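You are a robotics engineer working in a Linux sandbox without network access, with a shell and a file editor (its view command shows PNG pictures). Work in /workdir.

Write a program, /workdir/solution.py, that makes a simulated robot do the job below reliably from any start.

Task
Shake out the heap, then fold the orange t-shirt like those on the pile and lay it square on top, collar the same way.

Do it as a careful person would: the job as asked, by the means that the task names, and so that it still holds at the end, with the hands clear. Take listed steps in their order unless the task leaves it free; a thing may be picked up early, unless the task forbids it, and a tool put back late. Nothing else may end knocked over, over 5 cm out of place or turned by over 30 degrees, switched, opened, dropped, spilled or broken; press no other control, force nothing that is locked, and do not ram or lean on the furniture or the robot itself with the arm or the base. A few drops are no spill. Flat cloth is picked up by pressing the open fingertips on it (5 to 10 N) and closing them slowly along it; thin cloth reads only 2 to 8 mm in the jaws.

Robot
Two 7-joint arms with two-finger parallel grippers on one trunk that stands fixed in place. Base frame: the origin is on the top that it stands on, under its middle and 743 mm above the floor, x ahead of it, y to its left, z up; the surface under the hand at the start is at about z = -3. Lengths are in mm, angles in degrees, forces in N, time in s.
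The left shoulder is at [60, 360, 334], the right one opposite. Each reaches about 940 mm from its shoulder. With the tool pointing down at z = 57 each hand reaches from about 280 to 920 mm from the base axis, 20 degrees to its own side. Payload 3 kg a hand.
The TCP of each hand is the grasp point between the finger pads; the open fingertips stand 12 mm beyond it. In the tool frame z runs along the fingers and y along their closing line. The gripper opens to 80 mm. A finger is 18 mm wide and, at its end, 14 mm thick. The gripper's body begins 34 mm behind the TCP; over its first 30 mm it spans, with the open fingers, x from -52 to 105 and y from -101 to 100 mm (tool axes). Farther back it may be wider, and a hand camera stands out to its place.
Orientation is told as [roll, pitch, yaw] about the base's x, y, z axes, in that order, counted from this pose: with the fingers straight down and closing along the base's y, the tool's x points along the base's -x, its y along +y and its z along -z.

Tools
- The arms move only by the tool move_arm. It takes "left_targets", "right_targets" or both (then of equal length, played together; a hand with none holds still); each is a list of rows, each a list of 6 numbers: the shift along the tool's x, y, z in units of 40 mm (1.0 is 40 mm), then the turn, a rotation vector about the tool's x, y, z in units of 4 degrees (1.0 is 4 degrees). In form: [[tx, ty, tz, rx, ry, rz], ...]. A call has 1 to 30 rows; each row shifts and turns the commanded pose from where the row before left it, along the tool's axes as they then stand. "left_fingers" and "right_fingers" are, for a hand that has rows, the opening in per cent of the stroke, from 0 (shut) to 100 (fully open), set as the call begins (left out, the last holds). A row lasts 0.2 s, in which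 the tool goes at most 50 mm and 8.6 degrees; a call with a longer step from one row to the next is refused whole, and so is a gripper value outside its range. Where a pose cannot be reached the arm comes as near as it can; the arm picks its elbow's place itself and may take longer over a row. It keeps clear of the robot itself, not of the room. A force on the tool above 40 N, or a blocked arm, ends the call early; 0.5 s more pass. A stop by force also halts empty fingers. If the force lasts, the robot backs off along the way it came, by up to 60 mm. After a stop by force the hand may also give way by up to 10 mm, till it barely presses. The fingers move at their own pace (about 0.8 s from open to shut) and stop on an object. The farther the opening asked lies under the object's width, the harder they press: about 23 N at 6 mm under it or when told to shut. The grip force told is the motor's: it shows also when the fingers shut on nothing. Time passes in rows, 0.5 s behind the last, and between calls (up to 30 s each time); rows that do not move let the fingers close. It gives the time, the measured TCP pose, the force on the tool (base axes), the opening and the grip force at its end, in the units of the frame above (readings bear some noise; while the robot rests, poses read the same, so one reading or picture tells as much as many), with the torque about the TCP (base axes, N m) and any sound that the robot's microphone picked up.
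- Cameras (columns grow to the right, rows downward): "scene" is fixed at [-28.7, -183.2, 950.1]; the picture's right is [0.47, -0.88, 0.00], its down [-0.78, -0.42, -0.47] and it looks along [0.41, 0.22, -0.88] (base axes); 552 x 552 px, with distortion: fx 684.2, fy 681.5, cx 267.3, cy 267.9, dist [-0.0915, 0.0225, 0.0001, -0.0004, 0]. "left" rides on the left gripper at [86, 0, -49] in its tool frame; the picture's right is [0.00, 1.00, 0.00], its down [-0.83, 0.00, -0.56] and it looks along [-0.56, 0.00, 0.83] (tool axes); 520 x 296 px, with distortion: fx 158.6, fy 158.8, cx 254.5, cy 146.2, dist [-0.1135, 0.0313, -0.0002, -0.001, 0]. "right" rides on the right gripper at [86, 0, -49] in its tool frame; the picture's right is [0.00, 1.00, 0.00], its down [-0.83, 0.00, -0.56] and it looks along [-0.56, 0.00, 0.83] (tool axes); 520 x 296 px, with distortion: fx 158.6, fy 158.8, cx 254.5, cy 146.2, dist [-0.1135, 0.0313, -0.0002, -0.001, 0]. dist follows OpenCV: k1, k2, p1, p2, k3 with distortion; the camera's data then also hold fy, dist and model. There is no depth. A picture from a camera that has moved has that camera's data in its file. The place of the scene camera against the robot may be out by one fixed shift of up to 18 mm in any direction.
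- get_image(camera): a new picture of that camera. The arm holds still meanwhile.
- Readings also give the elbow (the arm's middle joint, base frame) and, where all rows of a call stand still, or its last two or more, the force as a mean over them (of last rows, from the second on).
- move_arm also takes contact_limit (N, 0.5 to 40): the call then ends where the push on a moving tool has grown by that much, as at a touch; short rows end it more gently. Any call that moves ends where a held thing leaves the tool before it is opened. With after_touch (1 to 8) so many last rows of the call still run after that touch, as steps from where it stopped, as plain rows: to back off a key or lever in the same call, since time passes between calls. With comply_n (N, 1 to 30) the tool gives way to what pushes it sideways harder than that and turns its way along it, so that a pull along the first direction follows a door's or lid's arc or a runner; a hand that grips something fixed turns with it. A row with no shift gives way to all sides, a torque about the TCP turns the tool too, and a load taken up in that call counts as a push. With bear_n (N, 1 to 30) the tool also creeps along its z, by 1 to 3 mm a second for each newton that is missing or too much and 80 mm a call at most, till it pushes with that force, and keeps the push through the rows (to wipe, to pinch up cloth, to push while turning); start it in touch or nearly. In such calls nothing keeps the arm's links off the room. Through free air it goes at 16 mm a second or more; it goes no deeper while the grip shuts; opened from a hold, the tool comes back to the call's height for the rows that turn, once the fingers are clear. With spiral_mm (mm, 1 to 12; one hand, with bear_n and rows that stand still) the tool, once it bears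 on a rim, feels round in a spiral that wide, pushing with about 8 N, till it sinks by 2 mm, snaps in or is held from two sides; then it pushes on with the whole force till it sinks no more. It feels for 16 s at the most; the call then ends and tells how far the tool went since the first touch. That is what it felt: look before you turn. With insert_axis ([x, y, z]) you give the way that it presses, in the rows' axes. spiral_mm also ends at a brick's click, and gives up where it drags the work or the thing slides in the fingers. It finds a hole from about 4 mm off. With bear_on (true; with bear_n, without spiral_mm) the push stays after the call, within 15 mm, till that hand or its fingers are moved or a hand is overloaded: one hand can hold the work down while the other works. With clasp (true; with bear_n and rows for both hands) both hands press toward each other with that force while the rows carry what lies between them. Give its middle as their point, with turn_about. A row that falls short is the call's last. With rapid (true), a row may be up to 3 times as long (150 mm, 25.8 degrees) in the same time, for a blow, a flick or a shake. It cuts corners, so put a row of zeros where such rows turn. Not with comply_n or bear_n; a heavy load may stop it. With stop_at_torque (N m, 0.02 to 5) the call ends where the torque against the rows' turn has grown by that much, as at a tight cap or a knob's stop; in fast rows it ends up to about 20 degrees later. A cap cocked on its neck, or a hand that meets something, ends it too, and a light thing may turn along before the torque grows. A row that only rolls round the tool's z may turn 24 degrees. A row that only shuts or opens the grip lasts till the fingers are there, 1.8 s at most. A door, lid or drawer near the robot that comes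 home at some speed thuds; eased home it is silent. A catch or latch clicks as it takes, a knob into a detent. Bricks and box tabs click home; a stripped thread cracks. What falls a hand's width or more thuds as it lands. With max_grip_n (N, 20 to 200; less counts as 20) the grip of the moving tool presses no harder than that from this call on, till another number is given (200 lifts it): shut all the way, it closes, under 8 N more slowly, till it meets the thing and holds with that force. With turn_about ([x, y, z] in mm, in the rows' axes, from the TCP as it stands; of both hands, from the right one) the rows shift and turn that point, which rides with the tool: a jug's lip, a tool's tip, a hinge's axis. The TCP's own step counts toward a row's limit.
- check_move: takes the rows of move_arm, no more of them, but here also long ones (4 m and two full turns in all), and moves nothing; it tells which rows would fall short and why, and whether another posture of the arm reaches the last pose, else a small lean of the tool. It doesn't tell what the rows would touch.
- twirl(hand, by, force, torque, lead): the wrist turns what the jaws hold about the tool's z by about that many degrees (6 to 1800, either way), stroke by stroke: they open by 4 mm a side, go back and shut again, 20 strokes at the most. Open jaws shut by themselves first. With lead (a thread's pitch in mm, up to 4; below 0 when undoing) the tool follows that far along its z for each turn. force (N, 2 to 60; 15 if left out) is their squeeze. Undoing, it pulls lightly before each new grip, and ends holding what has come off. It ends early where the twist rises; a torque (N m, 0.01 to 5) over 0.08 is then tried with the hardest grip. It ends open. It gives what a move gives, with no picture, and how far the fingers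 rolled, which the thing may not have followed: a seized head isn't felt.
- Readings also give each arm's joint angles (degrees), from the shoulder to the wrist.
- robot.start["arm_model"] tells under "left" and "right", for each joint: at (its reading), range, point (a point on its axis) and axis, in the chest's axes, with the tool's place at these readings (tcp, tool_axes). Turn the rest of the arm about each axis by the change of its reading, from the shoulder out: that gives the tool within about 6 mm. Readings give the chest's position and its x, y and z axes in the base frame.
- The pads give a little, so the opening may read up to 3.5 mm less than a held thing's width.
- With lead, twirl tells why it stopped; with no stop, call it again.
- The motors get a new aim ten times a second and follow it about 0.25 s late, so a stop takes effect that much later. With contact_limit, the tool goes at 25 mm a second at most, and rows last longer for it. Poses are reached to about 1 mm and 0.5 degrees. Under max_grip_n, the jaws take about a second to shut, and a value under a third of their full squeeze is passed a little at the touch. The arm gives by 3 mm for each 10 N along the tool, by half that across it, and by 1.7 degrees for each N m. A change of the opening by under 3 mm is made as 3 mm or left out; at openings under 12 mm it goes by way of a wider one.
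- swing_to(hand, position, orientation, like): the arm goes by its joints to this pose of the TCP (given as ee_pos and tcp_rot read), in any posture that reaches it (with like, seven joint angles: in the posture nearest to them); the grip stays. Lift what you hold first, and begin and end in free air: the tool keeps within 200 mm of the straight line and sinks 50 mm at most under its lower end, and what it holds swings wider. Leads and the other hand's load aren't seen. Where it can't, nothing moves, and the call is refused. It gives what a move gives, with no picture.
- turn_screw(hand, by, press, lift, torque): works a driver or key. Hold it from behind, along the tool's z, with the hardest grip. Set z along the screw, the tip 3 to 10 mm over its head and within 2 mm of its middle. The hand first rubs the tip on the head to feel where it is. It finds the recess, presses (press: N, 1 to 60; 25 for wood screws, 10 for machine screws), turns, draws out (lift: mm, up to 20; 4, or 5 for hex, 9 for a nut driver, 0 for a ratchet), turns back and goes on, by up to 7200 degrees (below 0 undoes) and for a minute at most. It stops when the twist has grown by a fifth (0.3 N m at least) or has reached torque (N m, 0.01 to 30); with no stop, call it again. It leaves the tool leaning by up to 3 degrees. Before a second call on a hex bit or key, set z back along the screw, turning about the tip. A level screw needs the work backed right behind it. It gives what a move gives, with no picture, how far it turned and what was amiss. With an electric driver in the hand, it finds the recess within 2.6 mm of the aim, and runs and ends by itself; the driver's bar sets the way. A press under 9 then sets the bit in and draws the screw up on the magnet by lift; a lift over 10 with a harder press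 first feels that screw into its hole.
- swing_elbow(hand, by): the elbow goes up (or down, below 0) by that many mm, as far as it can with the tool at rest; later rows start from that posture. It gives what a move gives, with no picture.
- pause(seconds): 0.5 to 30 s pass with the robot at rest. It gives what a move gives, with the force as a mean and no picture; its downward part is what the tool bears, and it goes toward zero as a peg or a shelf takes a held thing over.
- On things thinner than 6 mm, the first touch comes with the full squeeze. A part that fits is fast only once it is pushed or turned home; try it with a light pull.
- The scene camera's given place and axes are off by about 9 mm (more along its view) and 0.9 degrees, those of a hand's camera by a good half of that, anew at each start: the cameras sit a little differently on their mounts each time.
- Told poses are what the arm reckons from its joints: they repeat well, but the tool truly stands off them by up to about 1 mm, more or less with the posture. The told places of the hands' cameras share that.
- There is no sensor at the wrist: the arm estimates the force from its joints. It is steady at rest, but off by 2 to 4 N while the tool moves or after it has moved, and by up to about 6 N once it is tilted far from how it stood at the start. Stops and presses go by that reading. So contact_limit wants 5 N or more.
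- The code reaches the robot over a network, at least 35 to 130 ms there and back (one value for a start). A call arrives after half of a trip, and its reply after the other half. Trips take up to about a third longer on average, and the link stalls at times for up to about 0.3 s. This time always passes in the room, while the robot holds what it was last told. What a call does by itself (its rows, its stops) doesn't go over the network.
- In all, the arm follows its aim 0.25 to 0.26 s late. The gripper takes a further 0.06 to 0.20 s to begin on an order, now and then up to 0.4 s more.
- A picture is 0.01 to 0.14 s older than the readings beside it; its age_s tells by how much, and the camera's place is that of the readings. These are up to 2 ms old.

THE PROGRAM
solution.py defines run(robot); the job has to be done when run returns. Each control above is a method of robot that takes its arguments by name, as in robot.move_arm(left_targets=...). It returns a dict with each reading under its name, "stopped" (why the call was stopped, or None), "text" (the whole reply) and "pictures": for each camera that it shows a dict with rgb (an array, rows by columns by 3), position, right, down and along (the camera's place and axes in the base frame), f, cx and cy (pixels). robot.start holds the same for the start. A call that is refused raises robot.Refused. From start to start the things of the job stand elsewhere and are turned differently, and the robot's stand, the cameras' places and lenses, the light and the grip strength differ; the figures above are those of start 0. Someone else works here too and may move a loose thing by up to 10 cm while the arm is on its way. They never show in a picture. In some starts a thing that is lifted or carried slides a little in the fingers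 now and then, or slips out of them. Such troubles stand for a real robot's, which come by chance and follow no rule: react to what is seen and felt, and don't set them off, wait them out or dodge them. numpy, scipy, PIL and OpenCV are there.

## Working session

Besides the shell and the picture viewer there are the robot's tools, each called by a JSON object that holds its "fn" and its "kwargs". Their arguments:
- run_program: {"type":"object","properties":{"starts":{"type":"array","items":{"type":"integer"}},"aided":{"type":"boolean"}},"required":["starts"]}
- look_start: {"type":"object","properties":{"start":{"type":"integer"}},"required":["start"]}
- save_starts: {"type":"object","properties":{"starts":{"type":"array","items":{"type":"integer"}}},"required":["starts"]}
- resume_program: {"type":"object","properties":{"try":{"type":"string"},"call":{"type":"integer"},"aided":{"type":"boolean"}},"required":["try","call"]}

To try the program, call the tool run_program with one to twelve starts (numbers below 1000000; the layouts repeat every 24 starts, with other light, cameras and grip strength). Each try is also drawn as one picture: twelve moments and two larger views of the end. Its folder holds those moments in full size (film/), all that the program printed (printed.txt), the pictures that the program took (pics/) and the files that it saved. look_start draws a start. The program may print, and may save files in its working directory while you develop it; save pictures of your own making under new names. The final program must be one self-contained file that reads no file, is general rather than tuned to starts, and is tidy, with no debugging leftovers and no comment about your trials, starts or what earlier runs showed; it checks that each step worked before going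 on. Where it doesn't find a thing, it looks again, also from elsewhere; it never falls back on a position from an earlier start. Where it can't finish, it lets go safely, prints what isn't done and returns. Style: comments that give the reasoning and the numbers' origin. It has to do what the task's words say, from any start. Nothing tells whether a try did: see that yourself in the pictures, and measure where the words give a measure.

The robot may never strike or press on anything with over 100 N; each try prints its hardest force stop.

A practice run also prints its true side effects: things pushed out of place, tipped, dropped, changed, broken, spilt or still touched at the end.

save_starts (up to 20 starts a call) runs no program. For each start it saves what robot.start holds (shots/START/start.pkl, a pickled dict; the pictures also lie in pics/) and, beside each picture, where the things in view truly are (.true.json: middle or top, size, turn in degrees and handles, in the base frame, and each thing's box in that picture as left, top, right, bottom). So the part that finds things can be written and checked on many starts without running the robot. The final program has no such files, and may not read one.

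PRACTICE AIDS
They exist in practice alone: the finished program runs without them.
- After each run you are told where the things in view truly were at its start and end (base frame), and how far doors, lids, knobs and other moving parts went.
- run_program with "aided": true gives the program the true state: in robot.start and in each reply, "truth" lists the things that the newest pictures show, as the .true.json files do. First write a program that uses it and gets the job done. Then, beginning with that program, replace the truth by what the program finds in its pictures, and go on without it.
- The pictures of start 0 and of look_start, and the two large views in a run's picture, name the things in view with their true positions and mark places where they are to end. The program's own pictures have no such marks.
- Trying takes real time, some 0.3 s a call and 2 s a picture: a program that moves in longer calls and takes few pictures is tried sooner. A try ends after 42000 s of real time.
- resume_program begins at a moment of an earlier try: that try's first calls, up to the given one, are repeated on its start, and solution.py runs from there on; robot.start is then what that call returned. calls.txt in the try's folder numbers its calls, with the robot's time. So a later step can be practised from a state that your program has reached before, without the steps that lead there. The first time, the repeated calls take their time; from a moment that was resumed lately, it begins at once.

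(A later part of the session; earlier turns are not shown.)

```bash
cd /workdir; ls -R runs/004_start2; cut -c1-420 runs/004_start2/printed.txt; cut -c1-200 runs/004_start2/calls.txt; ls
```

```text
runs/004_start2:
calls.txt
film
film.png
p001_left.pkl
p002_right.pkl
p003_scene.pkl
p004_right.pkl
p005_left.pkl
p006_right.pkl
p007_scene.pkl
p008_left.pkl
p009_left.pkl
p010_right.pkl
p011_scene.pkl
pics
printed.txt
solution.py

runs/004_start2/film:
00_0s.png
01_3s.png
02_3s.png
03_8s.png
04_13s.png
05_13s.png
06_14s.png
07_14s.png
08_22s.png
09_27s.png
10_27s.png
11_27s.png

runs/004_start2/pics:
000_left.json
000_left.png
000_right.json
000_right.png
000_scene.json
000_scene.png
002_left.json
002_left.png
003_right.json
003_right.png
004_scene.json
004_scene.png
008_right.json
008_right.png
012_left.json
012_left.png
013_right.json
013_right.png
014_scene.json
014_scene.png
016_left.json
016_left.png
021_left.json
021_left.png
022_right.json
022_right.png
023_scene.json
023_scene.png
/workdir/runs/004_start2 ['.link', 'solution.py', 'printed.txt', 'pics'] 2
[{'name': 'orange t-shirt', 'centre': [412.0, -149.0, 29.0], 'corners': [[487.0, -244.0, -3.0], [520.0, -103.0, 5.0], [325.0, -105.0, 57.0], [334.0, -203.0, 27.0]], 'top_z': 98.0, 'own_corners': [[361.0, -110.0, -5.0], [427.0, -128.0, -5.0], [454.0, -241.0, -2.0], [393.0, -190.0, -6.0]], 'lies_open': 0.17, 'neck': [394.0, -175.0, 62.0]}]
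[2s t=2.4] go stop=None l:[420.5, 300.7, 250.7] [0.0, 34.2, 0.2] F[-0.1, -0.7, -1.3] w80.0 r:[412.1, -148.3, 300.7] [-0.1, 34.0, 0.1] F[0.5, -0.2, -1.2] w80.0
t: 2.4
left_ee_pos: [420.5, 300.7, 250.7]
left_tcp_rot: [0.0, 34.2, 0.2]
left_contact_force: [-0.1, -0.7, -1.3]
left_ft_torque: [0.29, 0.19, 0.09]
left_gripper_width: 80.0
left_grip_force: 0.1
left_joint angles: [6.0, -4.0, 1.2, 134.0, 4.2, 84.0, 5.6]
left_elbow: [119.9, 351.9, 654.9]
right_ee_pos: [412.1, -148.3, 300.7]
right_tcp_rot: [-0.1, 34.0, 0.1]
right_contact_force: [0.5, -0.2, -1.2]
right_ft_torque: [0.14, -0.07, 0.06]
right_gripper_width: 80.0
right_grip_force: 0.1
right_joint angles: [2.1, -2.5, 22.1, 124.4, 13.9, 89.6, 19.7]
right_elbow: [122.1, -327.1, 653.0]
left joints allow a turn about the tool's z of: [210.0, -110.0]
right joints allow a turn about the tool's z of: [100.0, -220.0]
chest position: [0.1, 0.1, 333.9]
chest axes: [[1.0, 0.0002, -0.0001], [-0.0002, 1.0, 0.0], [0.0001, 0.0, 1.0]]
dict_keys(['stopped', 'text', 't', 'left_ee_pos', 'left_tcp_rot', 'left_contact_force', 'left_ft_torque', 'left_gripper_width', 'left_grip_force', 'left_joint angles', 'left_elbow', 'right_ee_pos', 'right_tcp_rot', 'right_contact_force', 'right_ft_torque', 'right_gripper_width', 'right_grip_force', 'right_joint angles', 'right_elbow', "left joints allow a turn about the tool's z of", "right joints allow a turn about 
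[4s t=2.4] pics stop=None l:[420.5, 300.7, 250.7] [0.0, 34.2, 0.2] F[-0.1, -0.7, -1.3] w80.0 r:[412.1, -148.3, 300.7] [-0.1, 34.0, 0.1] F[0.5, -0.2, -1.2] w80.0
[{'name': 'orange t-shirt', 'centre': [412.0, -149.0, 29.0], 'corners': [[487.0, -244.0, -3.0], [520.0, -103.0, 5.0], [325.0, -105.0, 57.0], [334.0, -203.0, 27.0]], 'top_z': 98.0, 'own_corners': [[361.0, -110.0, -5.0], [427.0, -128.0, -5.0], [454.0, -241.0, -2.0], [393.0, -190.0, -6.0]], 'lies_open': 0.17, 'neck': [394.0, -175.0, 62.0]}, {'name': 'folded orange t-shirt', 'centre': [445.0, 353.0, 25.0], 'size': [215.0
[6s t=6.4] go stop=None l:[419.5, 399.2, 349.7] [0.8, -55.9, -90.7] F[-1.4, -1.4, 0.1] w80.0 r:[412.1, -147.8, 119.1] [0.2, 0.2, -0.2] F[-0.3, 1.1, 0.5] w80.0
[17s t=7.8] go stop=None l:[419.5, 399.2, 349.7] [0.5, -55.8, -90.3] F[-1.5, -1.6, 0.4] w80.0 r:[412.1, -149.2, 40.6] [0.2, 0.1, -0.2] F[-0.4, 1.6, 3.0] w40.2
[51s t=10.1] still stop=None l:[419.5, 399.2, 349.7] [0.4, -55.8, -90.3] F[-1.4, -1.6, 0.4] w80.0 r:[411.4, -150.3, 40.4] [0.2, 0.0, -0.1] F[0.3, 0.5, 2.6] w5.5
[83s t=13.3] go stop=None l:[419.5, 399.2, 349.8] [0.5, -55.8, -90.3] F[-1.6, -1.6, 0.8] w80.0 r:[411.9, -147.4, 599.8] [0.3, 0.1, 0.0] F[0.6, 1.9, -1.6] w5.1
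[{'name': 'orange t-shirt', 'centre': [388.0, -149.0, 423.0], 'corners': [[417.0, -222.0, 481.0], [483.0, -114.0, 461.0], [354.0, -102.0, 210.0], [307.0, -185.0, 272.0]], 'top_z': 618.0, 'own_corners': [[323.0, -147.0, 179.0], [367.0, -145.0, 234.0], [440.0, -144.0, 433.0], [381.0, -206.0, 335.0]], 'lies_open': 0.09, 'neck': [395.0, -154.0, 563.0]}, {'name': 'folded orange t-shirt', 'centre': [445.0, 353.0, 25.0], 's
[115s t=16.8] go stop=None l:[419.5, 399.2, 349.7] [0.5, -55.8, -90.3] F[-1.6, -1.1, 0.5] w80.0 r:[412.4, -148.9, 619.9] [0.3, 0.0, 0.0] F[0.7, 0.6, -0.1] w5.1
[{'name': 'orange t-shirt', 'centre': [391.0, -149.0, 440.0], 'corners': [[404.0, -223.0, 486.0], [485.0, -127.0, 480.0], [383.0, -88.0, 218.0], [318.0, -168.0, 288.0]], 'top_z': 639.0, 'own_corners': [[334.0, -145.0, 186.0], [377.0, -149.0, 247.0], [441.0, -153.0, 453.0], [375.0, -197.0, 348.0]], 'lies_open': 0.09, 'neck': [399.0, -154.0, 579.0]}, {'name': 'folded orange t-shirt', 'centre': [445.0, 353.0, 25.0], 'si
[162s t=21.9] go stop=None l:[419.4, 399.3, 349.7] [0.5, -55.8, -90.3] F[-1.3, -1.0, 0.0] w80.0 r:[411.4, -2.7, 49.6] [0.3, 0.0, -0.1] F[-0.1, 1.0, 0.5] w5.1
[177s t=23.7] still stop=None l:[419.4, 399.4, 349.7] [0.4, -55.8, -90.3] F[-1.2, -1.1, 0.1] w80.0 r:[411.8, -2.7, 49.1] [0.4, 0.0, -0.1] F[-0.1, 1.5, -0.5] w80.0
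[188s t=26.3] go stop=None l:[419.5, 399.4, 349.6] [0.4, -55.8, -90.3] F[-1.3, -1.0, -0.2] w80.0 r:[411.9, -147.7, 450.2] [0.0, 33.8, -0.2] F[-0.2, -0.5, -2.1] w80.0
[{'name': 'orange t-shirt', 'centre': [382.0, -141.0, 13.0], 'corners': [[353.0, -347.0, -2.0], [468.0, 29.0, -4.0], [382.0, 45.0, 4.0], [289.0, -302.0, 16.0]], 'top_z': 60.0, 'own_corners': [[353.0, -347.0, -2.0], [364.0, -297.0, 2.0], [449.0, -130.0, 8.0], [365.0, -250.0, 54.0]], 'lies_open': 0.26, 'neck': [412.0, -39.0, 12.0]}, {'name': 'folded orange t-shirt', 'centre': [445.0, 353.0, 25.0], 'size': [215.0, 244.0
1 2.4 s move_arm
2 2.5 s get_image
3 2.5 s get_image
4 2.6 s get_image
5 6.4 s move_arm
6 7.8 s move_arm
7 7.9 s get_image
8 10.1 s move_arm
9 13.3 s move_arm
10 13.4 s get_image
11 13.5 s get_image
12 13.6 s get_image
13 16.8 s move_arm
14 16.9 s get_image
15 21.9 s move_arm
16 23.7 s move_arm
17 26.3 s move_arm
18 26.3 s get_image
19 26.4 s get_image
20 26.5 s get_image
dev
pics
runs
shots
solution.py
start0
view
```

View /workdir/runs/004_start2/film.png

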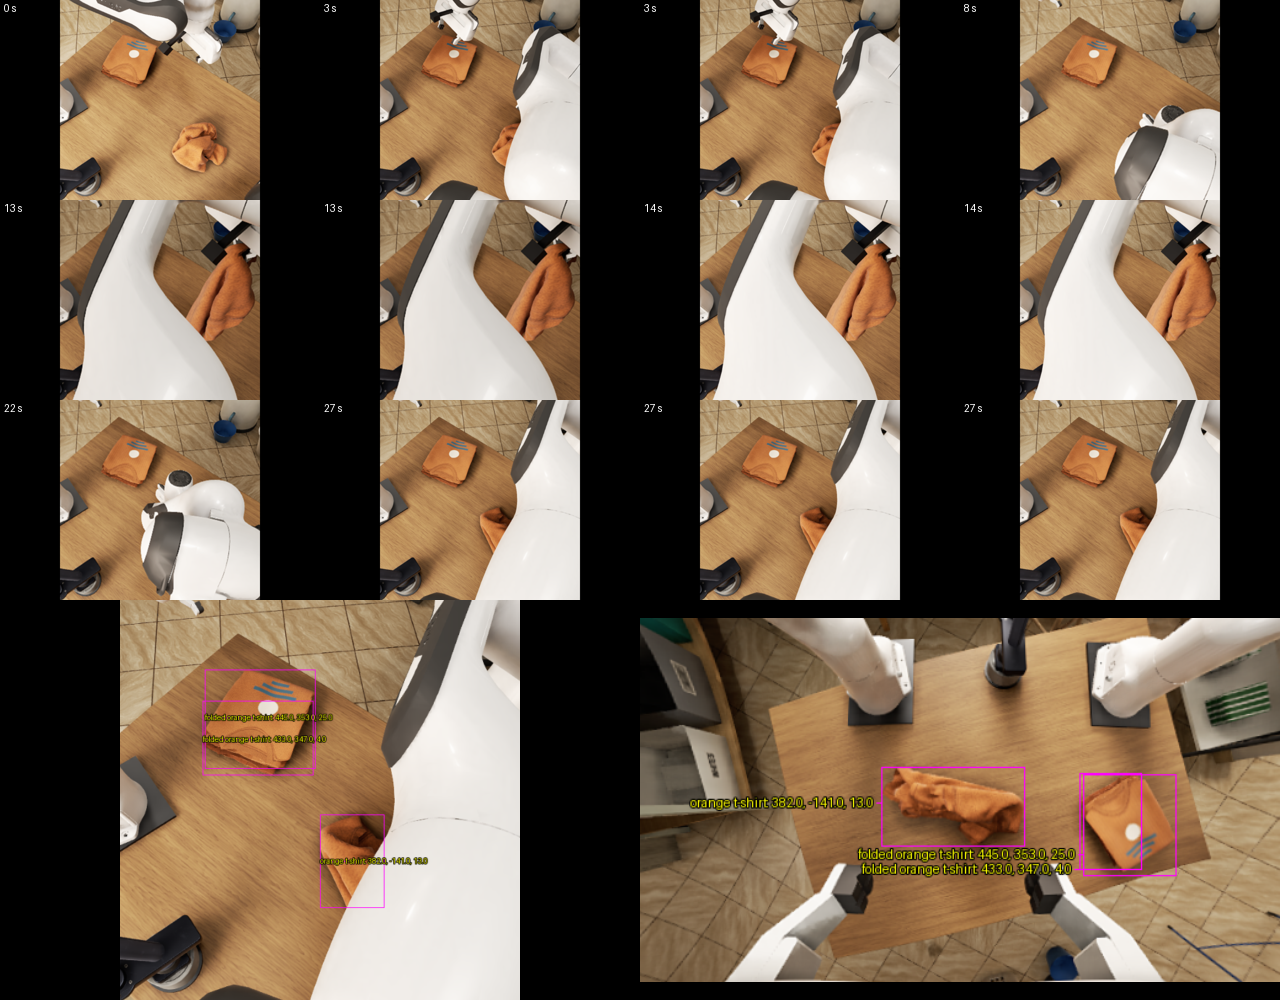

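```bash
cd /workdir; cat > dev/tile.py <<'E'
import sys,cv2,numpy as np,os
def tile(ims,cols,out,names=None):
    h=max(i.shape[0] for i in ims); w=max(i.shape[1] for i in ims)
    rows=(len(ims)+cols-1)//cols
    o=np.zeros((rows*h,cols*w,3),np.uint8)
    for k,i in enumerate(ims):
        if i.ndim==2: i=np.dstack([i]*3)
        i=np.ascontiguousarray(i).copy()
        if names: cv2.putText(i,str(names[k]),(3,16),0,.55,(0,0,0),3); cv2.putText(i,str(names[k]),(3,16),0,.55,(0,255,255),1)
        o[k//cols*h:k//cols*h+i.shape[0],k%cols*w:k%cols*w+i.shape[1]]=i
    cv2.imwrite(out,o,[cv2.IMWRITE_JPEG_QUALITY,92] if out.endswith('jpg') else [])
if __name__=='__main__':
    out,cols,sc=sys.argv[1],int(sys.argv[2]),float(sys.argv[3])
    fs=sys.argv[4:]
    ims=[cv2.imread(f) for f in fs]
    ims=[cv2.resize(i,None,fx=sc*296/i.shape[0],fy=sc*296/i.shape[0],interpolation=cv2.INTER_CUBIC if sc*296>i.shape[0] else cv2.INTER_AREA) for i in ims]
    tile(ims,cols,out,[os.path.basename(f)[:-4] for f in fs])
E
cd runs/004_start2/pics; python3 /workdir/dev/tile.py /workdir/view/a.jpg 2 1.8 002_left.png 003_right.png 012_left.png 013_right.png 008_right.png 021_left.png
```

```text
(no output)
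```

View /workdir/view/a.jpg

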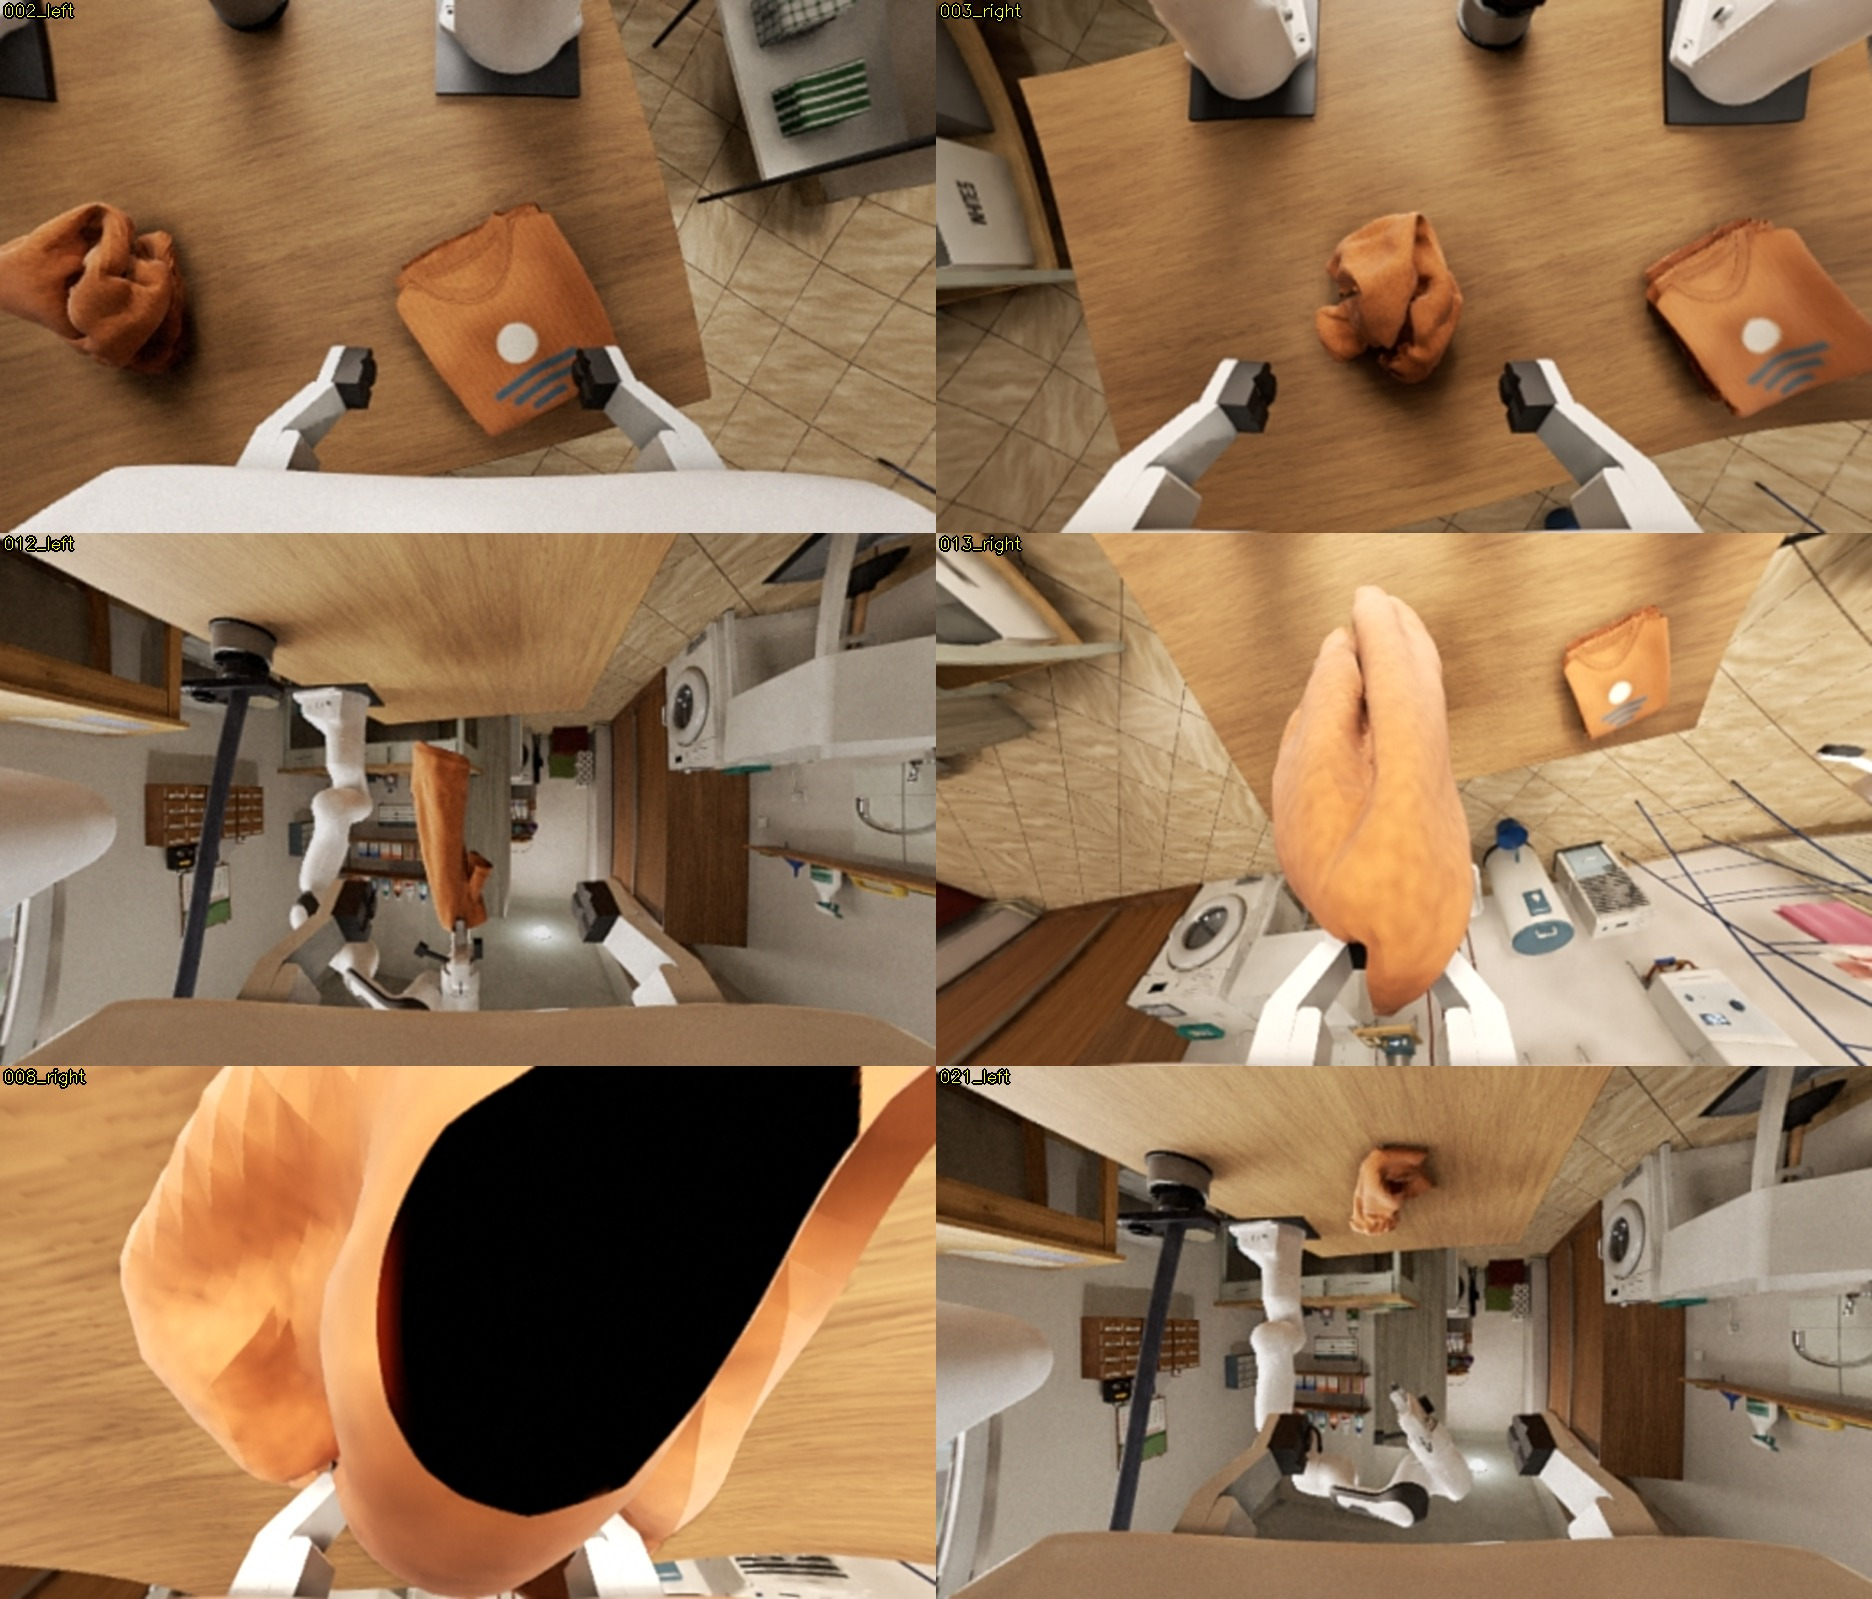

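```bash
cd /workdir; cat >> dev/lib0.py <<'E'
    def shirt(s,cam):
        s.pic(cam)
        for t in s.truth or []:
            if t['name']=='orange t-shirt':
                print('   truth',t['own_corners'],t['neck'],t['centre'],t['lies_open'])
                return np.array(t['own_corners']+[t['neck'],t['centre']])
        print('   no truth')
def startno():
    import os; return int(os.getcwd().split('start')[-1].split('_')[0])
E
cat > dev/e2.py <<'E'
def run(robot):
    b=Bot(robot); v=startno()//24; ZT=-6
    look=((420,330,400),ori(-90,-56))
    if v in (0,1):
        b.go(left=look,right=((412,-149,130),ori(0,0)),fingers={'right':60},rapid=True,step=80,rstep=20)
        b.go(right=((412,-149,55),None),step=40)
        b.still(['right'],1,0)
        b.go(right=[((412,-250,500),None),((412,-330,450),None),((412,-250,300),None),((412,50,70),None)],rapid=True,step=80)
        b.still(['right'],1,100)
        b.go(right=((412,-200,250),ori(0,34)),rapid=True,step=80,rstep=20)
        k=b.shirt('right')
        i=0 if k[0,1]<k[1,1] else 1
        d=k[5,:2]-k[i,:2]; d/=np.linalg.norm(d); g=k[i,:2]+d*20
        yaw=90 if v==0 else 0
        j=1-i
    else:
        k=b.shirt('scene'); i=2; j=3; g=k[2,:2]; yaw=45
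    b.go(left=look,right=((*g,100),ori(yaw)),rapid=True,step=80,rstep=20,fingers={'right':80})
    b.go(right=((*g,ZT+12),None),step=30)
    b.still(['right'],1,0)
    b.go(right=((450,-120,680),ori(0)),rapid=True,step=80,extra=3)
    k=b.shirt('left'); b.pic('right')
    b.go(right=[((450,-120,600),None),((450,-120,680),None)]*2,rapid=True,step=100,extra=3)
    k=b.shirt('left'); b.pic('right')
    d=k[j,:2]-k[5,:2]; a=(90-np.degrees(np.arctan2(d[1],d[0]))+100)%360-100
    print('turn',a,d)
    a=min(a,215)
    for f in (0.5,1):
        b.go(right=(None,ori(a*f)),rstep=22,extra=2)
        k=b.shirt('left'); b.pic('right')
    p=k[j]
    b.go(left=(p+[0,150,10],ori(-90,-90)),rapid=True,step=80,rstep=20)
    k=b.shirt('left'); p=k[j]
    b.go(left=(p+[0,-15,12],ori(-90,-90)),step=40)
    b.shirt('left')
    b.still(['left'],1,0)
    w=150 if j<2 else 230
    b.go(left=[((450,100,500),ori(-90,-70)),((450,-170+w,560),ori(-90,-30))],right=[((450,-150,640),ori(90,0)),((450,-170-w,560),ori(90,-30))],rapid=True,step=60,rstep=20)
    b.shirt('left'); b.pic('right'); b.pic('scene')
    for e in (10,20,30):
        b.go(left=((450,-170+w+e,560),None),right=((450,-170-w-e,560),None))
        if b.last['right_contact_force'][1]-b.last['left_contact_force'][1]>10: break
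    w+=e-5
    b.shirt('left'); b.pic('right')
    path=[(450,480),(450,580),(450,480),(450,580),(720,560),(700,450),(600,250),(400,90),(230,30)]
    b.go(left=[((x,-170+w,z),None) for x,z in path],right=[((x,-170-w,z),None) for x,z in path],rapid=True,step=100 if v%2 else 60)
    b.shirt('left')
    b.still(['left','right'],1,70)
    b.go(left=[((250,-170+w,120),None),((420,300,350),ori(0,34))],right=[((300,-170-w,120),None),((450,-170,300),ori(0,34))],rapid=True,step=80,rstep=20)
    b.shirt('right');b.pic('left')
E
cat dev/lib0.py dev/e2.py > solution.py
```

```text
(no output)
```

{"fn": "run_program", "kwargs": {"starts": [2,26,50], "aided": true}}

```text
start 2: the program ran to its end; ended at 54 s after 42 calls; force stops 6, the hardest at 70 N; side effects: none; picture: runs/005_start2/film.png
truly, at the start (base frame, mm): orange t-shirt middle [412.0, -149.0, 29.0], its own corners (two of the hem, then the upper outer ends) [[361.0, -110.0, -5.0], [427.0, -128.0, -5.0], [454.0, -241.0, -2.0], [393.0, -190.0, -6.0]], the middle of its top edge [394.0, -175.0, 62.0], 17% lying open
truly, at the end (base frame, mm): orange t-shirt middle [405.0, -151.0, 21.0], its own corners (two of the hem, then the upper outer ends) [[363.0, -62.0, -1.0], [304.0, -188.0, -5.0], [342.0, -152.0, -5.0], [477.0, -135.0, 10.0]], the middle of its top edge [435.0, -127.0, -5.0], 21% lying open
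449.0, -111.0, 654.0], [437.0, -105.0, 693.0], [412.0, -151.0, 317.0], [475.0, -146.0, 345.0]] [440.0, -143.0, 245.0] [445.0, -147.0, 465.0] 0.09
[520s t=41.8] go stop=stopped in row 2 (left hand): the force on the tool passed its limit at 52 N (the readings are from after the stop) (hand on the other arm); the commanded pose is now the measured one l:[443.4, -126.7, 655.8] [5.9, -88.4, -97.8] F[-2.8, -3.2, 0.5] w33.1 r:[442.2, -113.4, 660.7] [-0.3, 1.9, -102.2] F[2.2, 0.6, -1.1] w6.6
[532s t=42.7] go stop=stopped in row 2 (left hand): the force on the tool passed its limit at 50 N (the readings are from after the stop) (hand on the other arm); the commanded pose is now the measured one l:[439.4, -127.3, 648.1] [5.2, -88.0, -97.4] F[-3.9, -3.1, 0.4] w33.1 r:[438.7, -114.3, 652.9] [-0.5, 2.3, -101.4] F[3.3, 2.7, -1.1] w6.6
[544s t=43.6] go stop=stopped in row 2 (left hand): the force on the tool passed its limit at 52 N (the readings are from after the stop) (hand on the other arm); the commanded pose is now the measured one l:[436.2, -127.6, 640.9] [6.1, -87.8, -98.5] F[-1.5, -3.8, 0.6] w32.8 r:[435.4, -114.3, 645.6] [-0.4, 2.5, -100.7] F[0.0, 1.6, -0.4] w6.6
   truth [[437.0, -112.0, 629.0], [424.0, -107.0, 669.0], [393.0, -149.0, 293.0], [457.0, -147.0, 319.0]] [420.0, -141.0, 219.0] [431.0, -149.0, 439.0] 0.09
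[558s t=44.7] go stop=stopped in row 2 (right hand): the force on the tool passed its limit at 52 N (the readings are from after the stop) (hand on the other arm); the commanded pose is now the measured one l:[433.1, -127.9, 628.1] [7.2, -87.7, -99.7] F[-3.1, -4.8, 0.9] w32.8 r:[432.5, -114.3, 633.1] [-0.4, 2.6, -99.9] F[0.3, 4.0, -0.6] w6.6
   truth [[434.0, -113.0, 617.0], [421.0, -108.0, 656.0], [391.0, -147.0, 280.0], [455.0, -145.0, 306.0]] [419.0, -139.0, 206.0] [429.0, -148.0, 427.0] 0.09
[584s t=50.4] still stop=None l:[436.0, -128.0, 628.1] [6.7, -87.4, -99.6] F[3.4, -5.3, -0.3] w64.0 r:[431.1, -112.7, 633.2] [-0.4, 2.6, -99.4] F[-6.2, 4.2, 0.6] w48.0
[588s t=53.9] go stop=stopped in row 2 (right hand): the force on the tool passed its limit at 70 N (the readings are from after the stop) (hand on the other arm); the commanded pose is now the measured one l:[420.8, -130.2, 584.0] [9.8, -87.4, -102.1] F[-4.2, -4.1, 0.2] w63.6 r:[415.2, -115.4, 590.7] [-1.3, 3.7, -99.1] F[1.9, 2.9, -1.0] w48.4
   truth [[363.0, -62.0, -1.0], [304.0, -188.0, -5.0], [342.0, -152.0, -5.0], [477.0, -135.0, 10.0]] [435.0, -127.0, -5.0] [405.0, -151.0, 21.0] 0.21

start 26: the program ran to its end; ended at 56 s after 40 calls; force stops 1, the hardest at 113 N; side effects: none; picture: runs/005_start26/film.png
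truly, at the start (base frame, mm): orange t-shirt middle [412.0, -149.0, 30.0], its own corners (two of the hem, then the upper outer ends) [[361.0, -110.0, -4.0], [427.0, -128.0, -4.0], [454.0, -241.0, -1.0], [393.0, -190.0, -4.0]], the middle of its top edge [394.0, -175.0, 64.0], 17% lying open; folded orange t-shirt middle [445.0, 353.0, 26.0], turned 122.0 degrees
truly, at the end (base frame, mm): orange t-shirt middle [694.0, -182.0, 15.0], its own corners (two of the hem, then the upper outer ends) [[640.0, -135.0, 18.0], [602.0, -134.0, 0.0], [702.0, -47.0, -4.0], [711.0, -375.0, -4.0]], the middle of its top edge [687.0, -115.0, -3.0], 25% lying open; folded orange t-shirt middle [445.0, 353.0, 26.0], turned 122.0 degrees; folded orange t-shirt middle [433.0, 347.0, 5.0], turned 119.0 degrees
 400.2] [-0.1, -56.0, -90.2] F[-2.5, 1.1, 1.1] w80.0 r:[450.2, -119.7, 680.3] [0.0, -0.1, -179.1] F[-0.7, 0.2, -1.8] w5.0
   truth [[458.0, -118.0, 667.0], [440.0, -60.0, 374.0], [435.0, -171.0, 159.0], [514.0, -119.0, 353.0]] [444.0, -99.0, 245.0] [440.0, -122.0, 408.0] 0.11
[314s t=34.5] go stop=None l:[440.7, 90.0, 383.2] [-47.1, -90.0, -42.7] F[-3.8, 0.4, 1.3] w80.0 r:[450.3, -120.5, 680.1] [0.0, 0.0, -178.8] F[-0.1, 0.9, -2.7] w5.0
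   truth [[458.0, -119.0, 666.0], [438.0, -60.0, 374.0], [429.0, -169.0, 158.0], [512.0, -132.0, 352.0]] [448.0, -101.0, 245.0] [441.0, -125.0, 407.0] 0.1
[338s t=37.1] go stop=None l:[437.7, -74.5, 386.2] [-29.9, -89.9, -60.3] F[-2.2, 1.4, 1.0] w80.0 r:[450.1, -120.1, 680.0] [0.0, -0.1, -178.7] F[-0.6, 0.2, -2.4] w5.0
   truth [[458.0, -119.0, 666.0], [437.0, -61.0, 374.0], [427.0, -170.0, 158.0], [513.0, -135.0, 352.0]] [447.0, -105.0, 245.0] [440.0, -127.0, 407.0] 0.1
[373s t=41.0] still stop=None l:[437.1, -75.4, 385.8] [-31.8, -90.0, -58.3] F[-1.0, 2.1, 0.8] w4.8 r:[450.1, -120.1, 679.9] [0.0, -0.1, -178.7] F[-0.5, 0.2, -2.4] w5.0
[406s t=43.6] go stop=None l:[450.1, -20.4, 559.7] [0.2, -29.9, -90.0] F[-3.5, 0.6, 1.0] w4.8 r:[449.2, -320.0, 560.2] [-0.2, -30.2, 89.9] F[0.2, 2.7, 0.8] w5.0
   truth [[451.0, -322.0, 543.0], [449.0, 1.0, 558.0], [430.0, 8.0, 317.0], [448.0, -148.0, 306.0]] [491.0, 27.0, 406.0] [447.0, -87.0, 469.0] 0.16
[423s t=44.7] go stop=None l:[449.6, -10.3, 559.9] [0.2, -30.0, -90.0] F[0.3, -4.1, -0.9] w4.8 r:[450.8, -329.7, 559.8] [0.0, -30.0, 89.7] F[-0.2, 6.2, -0.5] w5.0
   truth [[452.0, -331.0, 543.0], [449.0, 11.0, 559.0], [421.0, 9.0, 318.0], [452.0, -154.0, 315.0]] [493.0, 35.0, 406.0] [448.0, -84.0, 472.0] 0.16
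[486s t=48.5] go stop=None l:[697.2, -14.5, 561.3] [0.1, -30.1, -90.1] F[-2.0, -2.0, -0.2] w4.8 r:[719.8, -324.1, 559.7] [0.0, -29.9, 89.7] F[-2.9, 2.2, -1.4] w5.0
   truth [[721.0, -325.0, 543.0], [696.0, 7.0, 560.0], [663.0, -9.0, 319.0], [726.0, -149.0, 309.0]] [737.0, 41.0, 407.0] [701.0, -86.0, 470.0] 0.15
[506s t=50.0] still stop=None l:[697.2, -14.5, 561.4] [0.1, -30.1, -90.1] F[-2.2, -1.0, 0.5] w56.0 r:[719.6, -324.4, 559.9] [0.0, -29.9, 89.7] F[-3.0, 1.1, -1.2] w56.4
[517s t=55.6] go stop=None l:[249.5, -13.3, 120.6] [-0.1, -30.0, -89.9] F[-1.6, 0.7, 0.5] w56.0 r:[308.2, -326.1, 126.7] [0.0, -30.1, 89.9] F[-0.9, 0.3, 1.0] w56.4
   truth [[640.0, -135.0, 18.0], [602.0, -134.0, 0.0], [702.0, -47.0, -4.0], [711.0, -375.0, -4.0]] [687.0, -115.0, -3.0] [694.0, -182.0, 15.0] 0.25

start 50: the program ran to its end; ended at 53 s after 36 calls; force stops 1, the hardest at 117 N; side effects: none; picture: runs/005_start50/film.png
truly, at the start (base frame, mm): orange t-shirt middle [412.0, -149.0, 32.0], its own corners (two of the hem, then the upper outer ends) [[361.0, -110.0, -2.0], [427.0, -128.0, -2.0], [454.0, -241.0, 1.0], [393.0, -190.0, -2.0]], the middle of its top edge [394.0, -175.0, 65.0], 17% lying open; folded orange t-shirt middle [445.0, 353.0, 28.0], turned 122.0 degrees
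truly, at the end (base frame, mm): orange t-shirt middle [319.0, -210.0, 3.0], its own corners (two of the hem, then the upper outer ends) [[528.0, -5.0, -2.0], [555.0, -352.0, -1.0], [213.0, -433.0, 18.0], [213.0, 22.0, 6.0]], the middle of its top edge [288.0, -234.0, 12.0], 71% lying open; folded orange t-shirt middle [445.0, 353.0, 28.0], turned 122.0 degrees; folded orange t-shirt middle [433.0, 347.0, 7.0], turned 119.0 degrees
42.9, 199.0] [-82.8, -90.0, -7.4] F[0.1, 4.2, 1.4] w80.0 r:[450.0, -120.6, 680.5] [-0.2, 0.3, -145.3] F[-0.4, 0.1, -1.0] w3.8
   truth [[446.0, -141.0, 137.0], [367.0, -144.0, 315.0], [445.0, -122.0, 672.0], [435.0, -103.0, 189.0]] [510.0, -147.0, 449.0] [438.0, -131.0, 397.0] 0.08
[286s t=24.9] go stop=None l:[435.8, -117.7, 201.3] [-42.9, -90.0, -46.6] F[0.6, 4.8, 0.3] w80.0 r:[450.0, -120.6, 680.2] [-0.2, 0.3, -145.2] F[0.9, 0.5, -1.6] w3.8
   truth [[451.0, -156.0, 138.0], [370.0, -154.0, 315.0], [445.0, -123.0, 672.0], [437.0, -121.0, 188.0]] [509.0, -156.0, 450.0] [440.0, -138.0, 397.0] 0.07
[347s t=30.6] still stop=None l:[435.7, -117.2, 201.1] [-50.4, -90.0, -39.2] F[0.6, 4.8, 0.3] w2.9 r:[450.0, -120.0, 680.1] [-0.2, 0.3, -145.2] F[0.5, 0.9, -2.0] w3.8
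[388s t=33.9] go stop=None l:[450.7, 59.2, 559.9] [0.0, -29.9, -89.9] F[-2.0, 2.5, -0.3] w2.9 r:[450.1, -399.9, 560.7] [0.1, -29.7, 90.0] F[2.1, 1.3, -1.3] w3.8
   truth [[461.0, 1.0, 201.0], [415.0, -331.0, 202.0], [451.0, -391.0, 556.0], [452.0, 73.0, 564.0]] [510.0, -192.0, 489.0] [442.0, -176.0, 430.0] 0.23
[405s t=35.0] go stop=None l:[449.4, 69.0, 560.2] [0.0, -30.0, -89.9] F[-1.2, -1.8, -3.6] w2.9 r:[450.2, -410.0, 560.0] [0.2, -29.7, 90.0] F[1.1, 2.0, -0.3] w3.8
[416s t=35.8] go stop=None l:[449.9, 80.6, 559.8] [0.0, -30.0, -90.0] F[-0.2, -1.7, -1.8] w2.9 r:[449.8, -419.9, 559.8] [0.2, -29.8, 90.1] F[0.0, 1.8, -1.0] w3.8
[426s t=36.6] go stop=None l:[450.8, 89.1, 559.7] [-0.1, -30.0, -89.9] F[-0.5, -3.9, -1.6] w2.9 r:[450.2, -429.7, 559.9] [0.1, -29.9, 90.2] F[1.2, 4.8, -0.7] w3.8
   truth [[450.0, 1.0, 222.0], [422.0, -326.0, 216.0], [451.0, -421.0, 556.0], [451.0, 100.0, 566.0]] [457.0, -191.0, 499.0] [445.0, -179.0, 451.0] 0.14
[548s t=45.6] go stop=None l:[229.2, 89.5, 29.9] [0.1, -29.6, -90.2] F[1.8, -3.3, 0.3] w2.9 r:[235.4, -424.8, 31.8] [0.2, -30.0, 90.0] F[0.3, 2.6, 0.2] w3.8
   truth [[553.0, -2.0, -2.0], [547.0, -348.0, -1.0], [236.0, -416.0, 28.0], [230.0, 100.0, 36.0]] [280.0, -191.0, 3.0] [324.0, -180.0, 9.0] 0.71
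[562s t=47.1] still stop=None l:[230.3, 87.8, 30.5] [-0.2, -29.7, -90.2] F[0.0, 2.6, -1.2] w55.7 r:[236.8, -426.0, 32.4] [0.2, -30.0, 90.0] F[0.3, 0.0, -0.5] w55.7
[588s t=53.1] go stop=None l:[418.4, 301.2, 350.2] [-0.3, 33.8, 0.2] F[-2.3, -0.7, 1.7] w55.7 r:[448.7, -168.2, 299.5] [-0.2, 33.8, 0.4] F[-1.9, -0.1, -0.4] w55.7
   truth [[528.0, -5.0, -2.0], [555.0, -352.0, -1.0], [213.0, -433.0, 18.0], [213.0, 22.0, 6.0]] [288.0, -234.0, 12.0] [319.0, -210.0, 3.0] 0.71
```

```bash
cd /workdir; grep -h "stop=stopped" runs/005_start26/printed.txt runs/005_start50/printed.txt | cut -c1-400; head -14 runs/005_start2/printed.txt | cut -c1-250; ls runs/005_start26/pics runs/005_start50/pics | grep png | tr '\n' ' '; cat runs/005_start50/calls.txt | tr '\n' ';'; python3 dev/tile.py view/a.jpg 4 0.9 $(ls runs/005_start26/pics/*.png | tail -n +4);  python3 dev/tile.py view/b.jpg 3 1.2 $(ls runs/005_start50/pics/*.png | tail -n 12)
```

```text
[119s t=16.3] go stop=stopped in row 4 (right hand): the force on the tool passed its limit at 113 N (the readings are from after the stop); the commanded pose is now the measured one l:[419.7, 330.4, 400.2] [-0.1, -56.0, -90.2] F[-1.4, 0.6, 0.0] w80.0 r:[317.6, -280.5, 9.7] [-0.1, 0.3, 0.1] F[-1.4, 3.5, 3.6] w64.5
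[18s t=4.5] go stop=stopped in row 4 (right hand): the force on the tool passed its limit at 117 N (the readings are from after the stop); the commanded pose is now the measured one l:[419.5, 330.2, 398.9] [-0.2, -55.9, -90.0] F[0.1, 0.1, -1.1] w80.0 r:[454.8, -241.3, 12.7] [0.5, -0.3, 45.1] F[0.4, -1.8, 4.8] w64.0
[2s t=2.5] go stop=None l:[420.2, 330.8, 400.9] [-0.1, -55.9, -89.9] F[-0.9, -0.7, -0.7] w80.0 r:[411.6, -148.2, 130.6] [0.0, 0.0, -0.1] F[0.7, 0.9, 0.6] w48.0
[9s t=3.5] go stop=None l:[421.0, 330.2, 400.9] [0.0, -55.9, -89.9] F[-0.5, -0.2, -1.0] w80.0 r:[412.5, -149.5, 54.9] [0.0, 0.0, -0.1] F[1.8, 0.9, 1.0] w48.0
[39s t=5.5] still stop=None l:[421.0, 330.2, 400.9] [-0.1, -55.9, -89.8] F[-0.5, -0.3, -1.0] w80.0 r:[412.3, -150.0, 54.9] [0.0, 0.0, -0.1] F[1.5, 0.9, 0.7] w4.7
[95s t=9.3] go stop=None l:[421.0, 330.3, 400.8] [0.0, -55.9, -89.8] F[-1.8, 0.2, -0.7] w80.0 r:[412.3, 49.4, 69.8] [-0.1, 0.0, -0.1] F[0.8, 1.1, 0.0] w4.7
[113s t=10.7] still stop=None l:[421.1, 330.1, 400.9] [-0.1, -55.9, -89.8] F[-1.7, 0.0, -0.7] w80.0 r:[411.8, 50.3, 69.9] [0.1, 0.0, -0.1] F[1.0, 1.3, -0.2] w80.0
[120s t=12.1] go stop=None l:[421.0, 330.1, 400.9] [-0.1, -56.0, -89.9] F[-0.7, -0.4, -1.0] w80.0 r:[413.5, -199.6, 250.8] [0.3, 33.4, 0.2] F[0.4, 0.5, -1.8] w80.0
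   truth [[332.0, -263.0, -5.0], [355.0, -286.0, 24.0], [429.0, -79.0, 20.0], [331.0, -202.0, 24.0]] [397.0, 29.0, 9.0] [384.0, -94.0, 9.0] 0.29
[123s t=14.5] go stop=None l:[419.1, 331.1, 399.5] [-0.1, -55.9, -89.8] F[-1.2, -0.6, -0.1] w80.0 r:[356.0, -266.9, 100.3] [0.4, 0.2, 90.0] F[0.7, 1.7, -0.4] w64.0
[130s t=15.9] go stop=None l:[419.0, 331.0, 399.6] [0.0, -55.9, -89.9] F[-1.5, -1.1, 0.6] w80.0 r:[358.3, -265.5, 10.8] [-0.2, -0.1, 90.1] F[-0.8, 0.4, 5.5] w64.0
[166s t=18.1] still stop=None l:[419.1, 330.6, 399.6] [0.0, -55.9, -89.9] F[-1.1, -1.3, -0.5] w80.0 r:[359.3, -265.9, 10.8] [0.2, -0.1, 90.0] F[2.4, 1.6, 14.1] w7.4
[230s t=21.9] go stop=None l:[419.1, 330.6, 399.3] [-0.1, -55.9, -89.8] F[-1.1, -1.2, -0.4] w80.0 r:[452.4, -115.3, 674.6] [-0.3, 0.4, 0.3] F[0.9, 1.1, -0.7] w7.0
   truth [[452.0, -116.0, 658.0], [442.0, -129.0, 698.0], [499.0, -155.0, 322.0], [480.0, -96.0, 350.0]] [461.0, -122.0, 253.0] [486.0, -115.0, 470.0] 0.1
[266s t=24.4] go stop=None l:[419.0, 330.3, 399.4] [-0.1, -55.9, -89.8] F[-1.3, -1.3, -1.1] w80.0 r:[450.3, -120.6, 680.1] [-0.4, 0.4, 0.2] F[0.5, 0.9, -2.3] w7.0
   truth [[450.0, -121.0, 663.0], [442.0, -135.0, 702.0], [491.0, -155.0, 325.0], [479.0, -95.0, 353.0]] [475.0, -131.0, 254.0] [485.0, -120.0, 474.0] 0.09
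000_left.png 000_right.png 000_scene.png 009_right.png 016_left.png 017_right.png 020_left.png 021_right.png 023_left.png 024_right.png 026_left.png 027_right.png 030_left.png 032_left.png 036_left.png 037_right.png 038_scene.png 040_left.png 041_right.png 043_left.png 048_right.png 049_left.png 000_left.png 000_right.png 000_scene.png 001_scene.png 007_left.png 008_right.png 011_left.png 012_right.png 014_left.png 015_right.png 017_left.png 018_right.png 021_left.png 023_left.png 027_left.png 028_right.png 029_scene.png 033_left.png 034_right.png 037_left.png 041_right.png 042_left.png 1 0.1 s get_image;2 2.8 s move_arm;3 4.5 s move_arm;4 10.1 s move_arm;5 14.0 s move_arm;6 14.1 s get_image;7 14.2 s get_image;8 16.5 s move_arm;9 16.6 s get_image;10 16.7 s get_image;11 18.8 s move_arm;12 18.9 s get_image;13 19.0 s get_image;14 21.0 s move_arm;15 21.1 s get_image;16 21.2 s get_image;17 23.0 s move_arm;18 23.1 s get_image;19 24.9 s move_arm;20 25.0 s get_image;21 30.6 s move_arm;22 33.9 s move_arm;23 34.0 s get_image;24 34.1 s get_image;25 34.2 s get_image;26 35.0 s move_arm;27 35.8 s move_arm;28 36.6 s move_arm;29 36.7 s get_image;30 36.8 s get_image;31 45.6 s move_arm;32 45.7 s get_image;33 47.1 s move_arm;34 53.1 s move_arm;35 53.2 s get_image;36 53.3 s get_image;
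```

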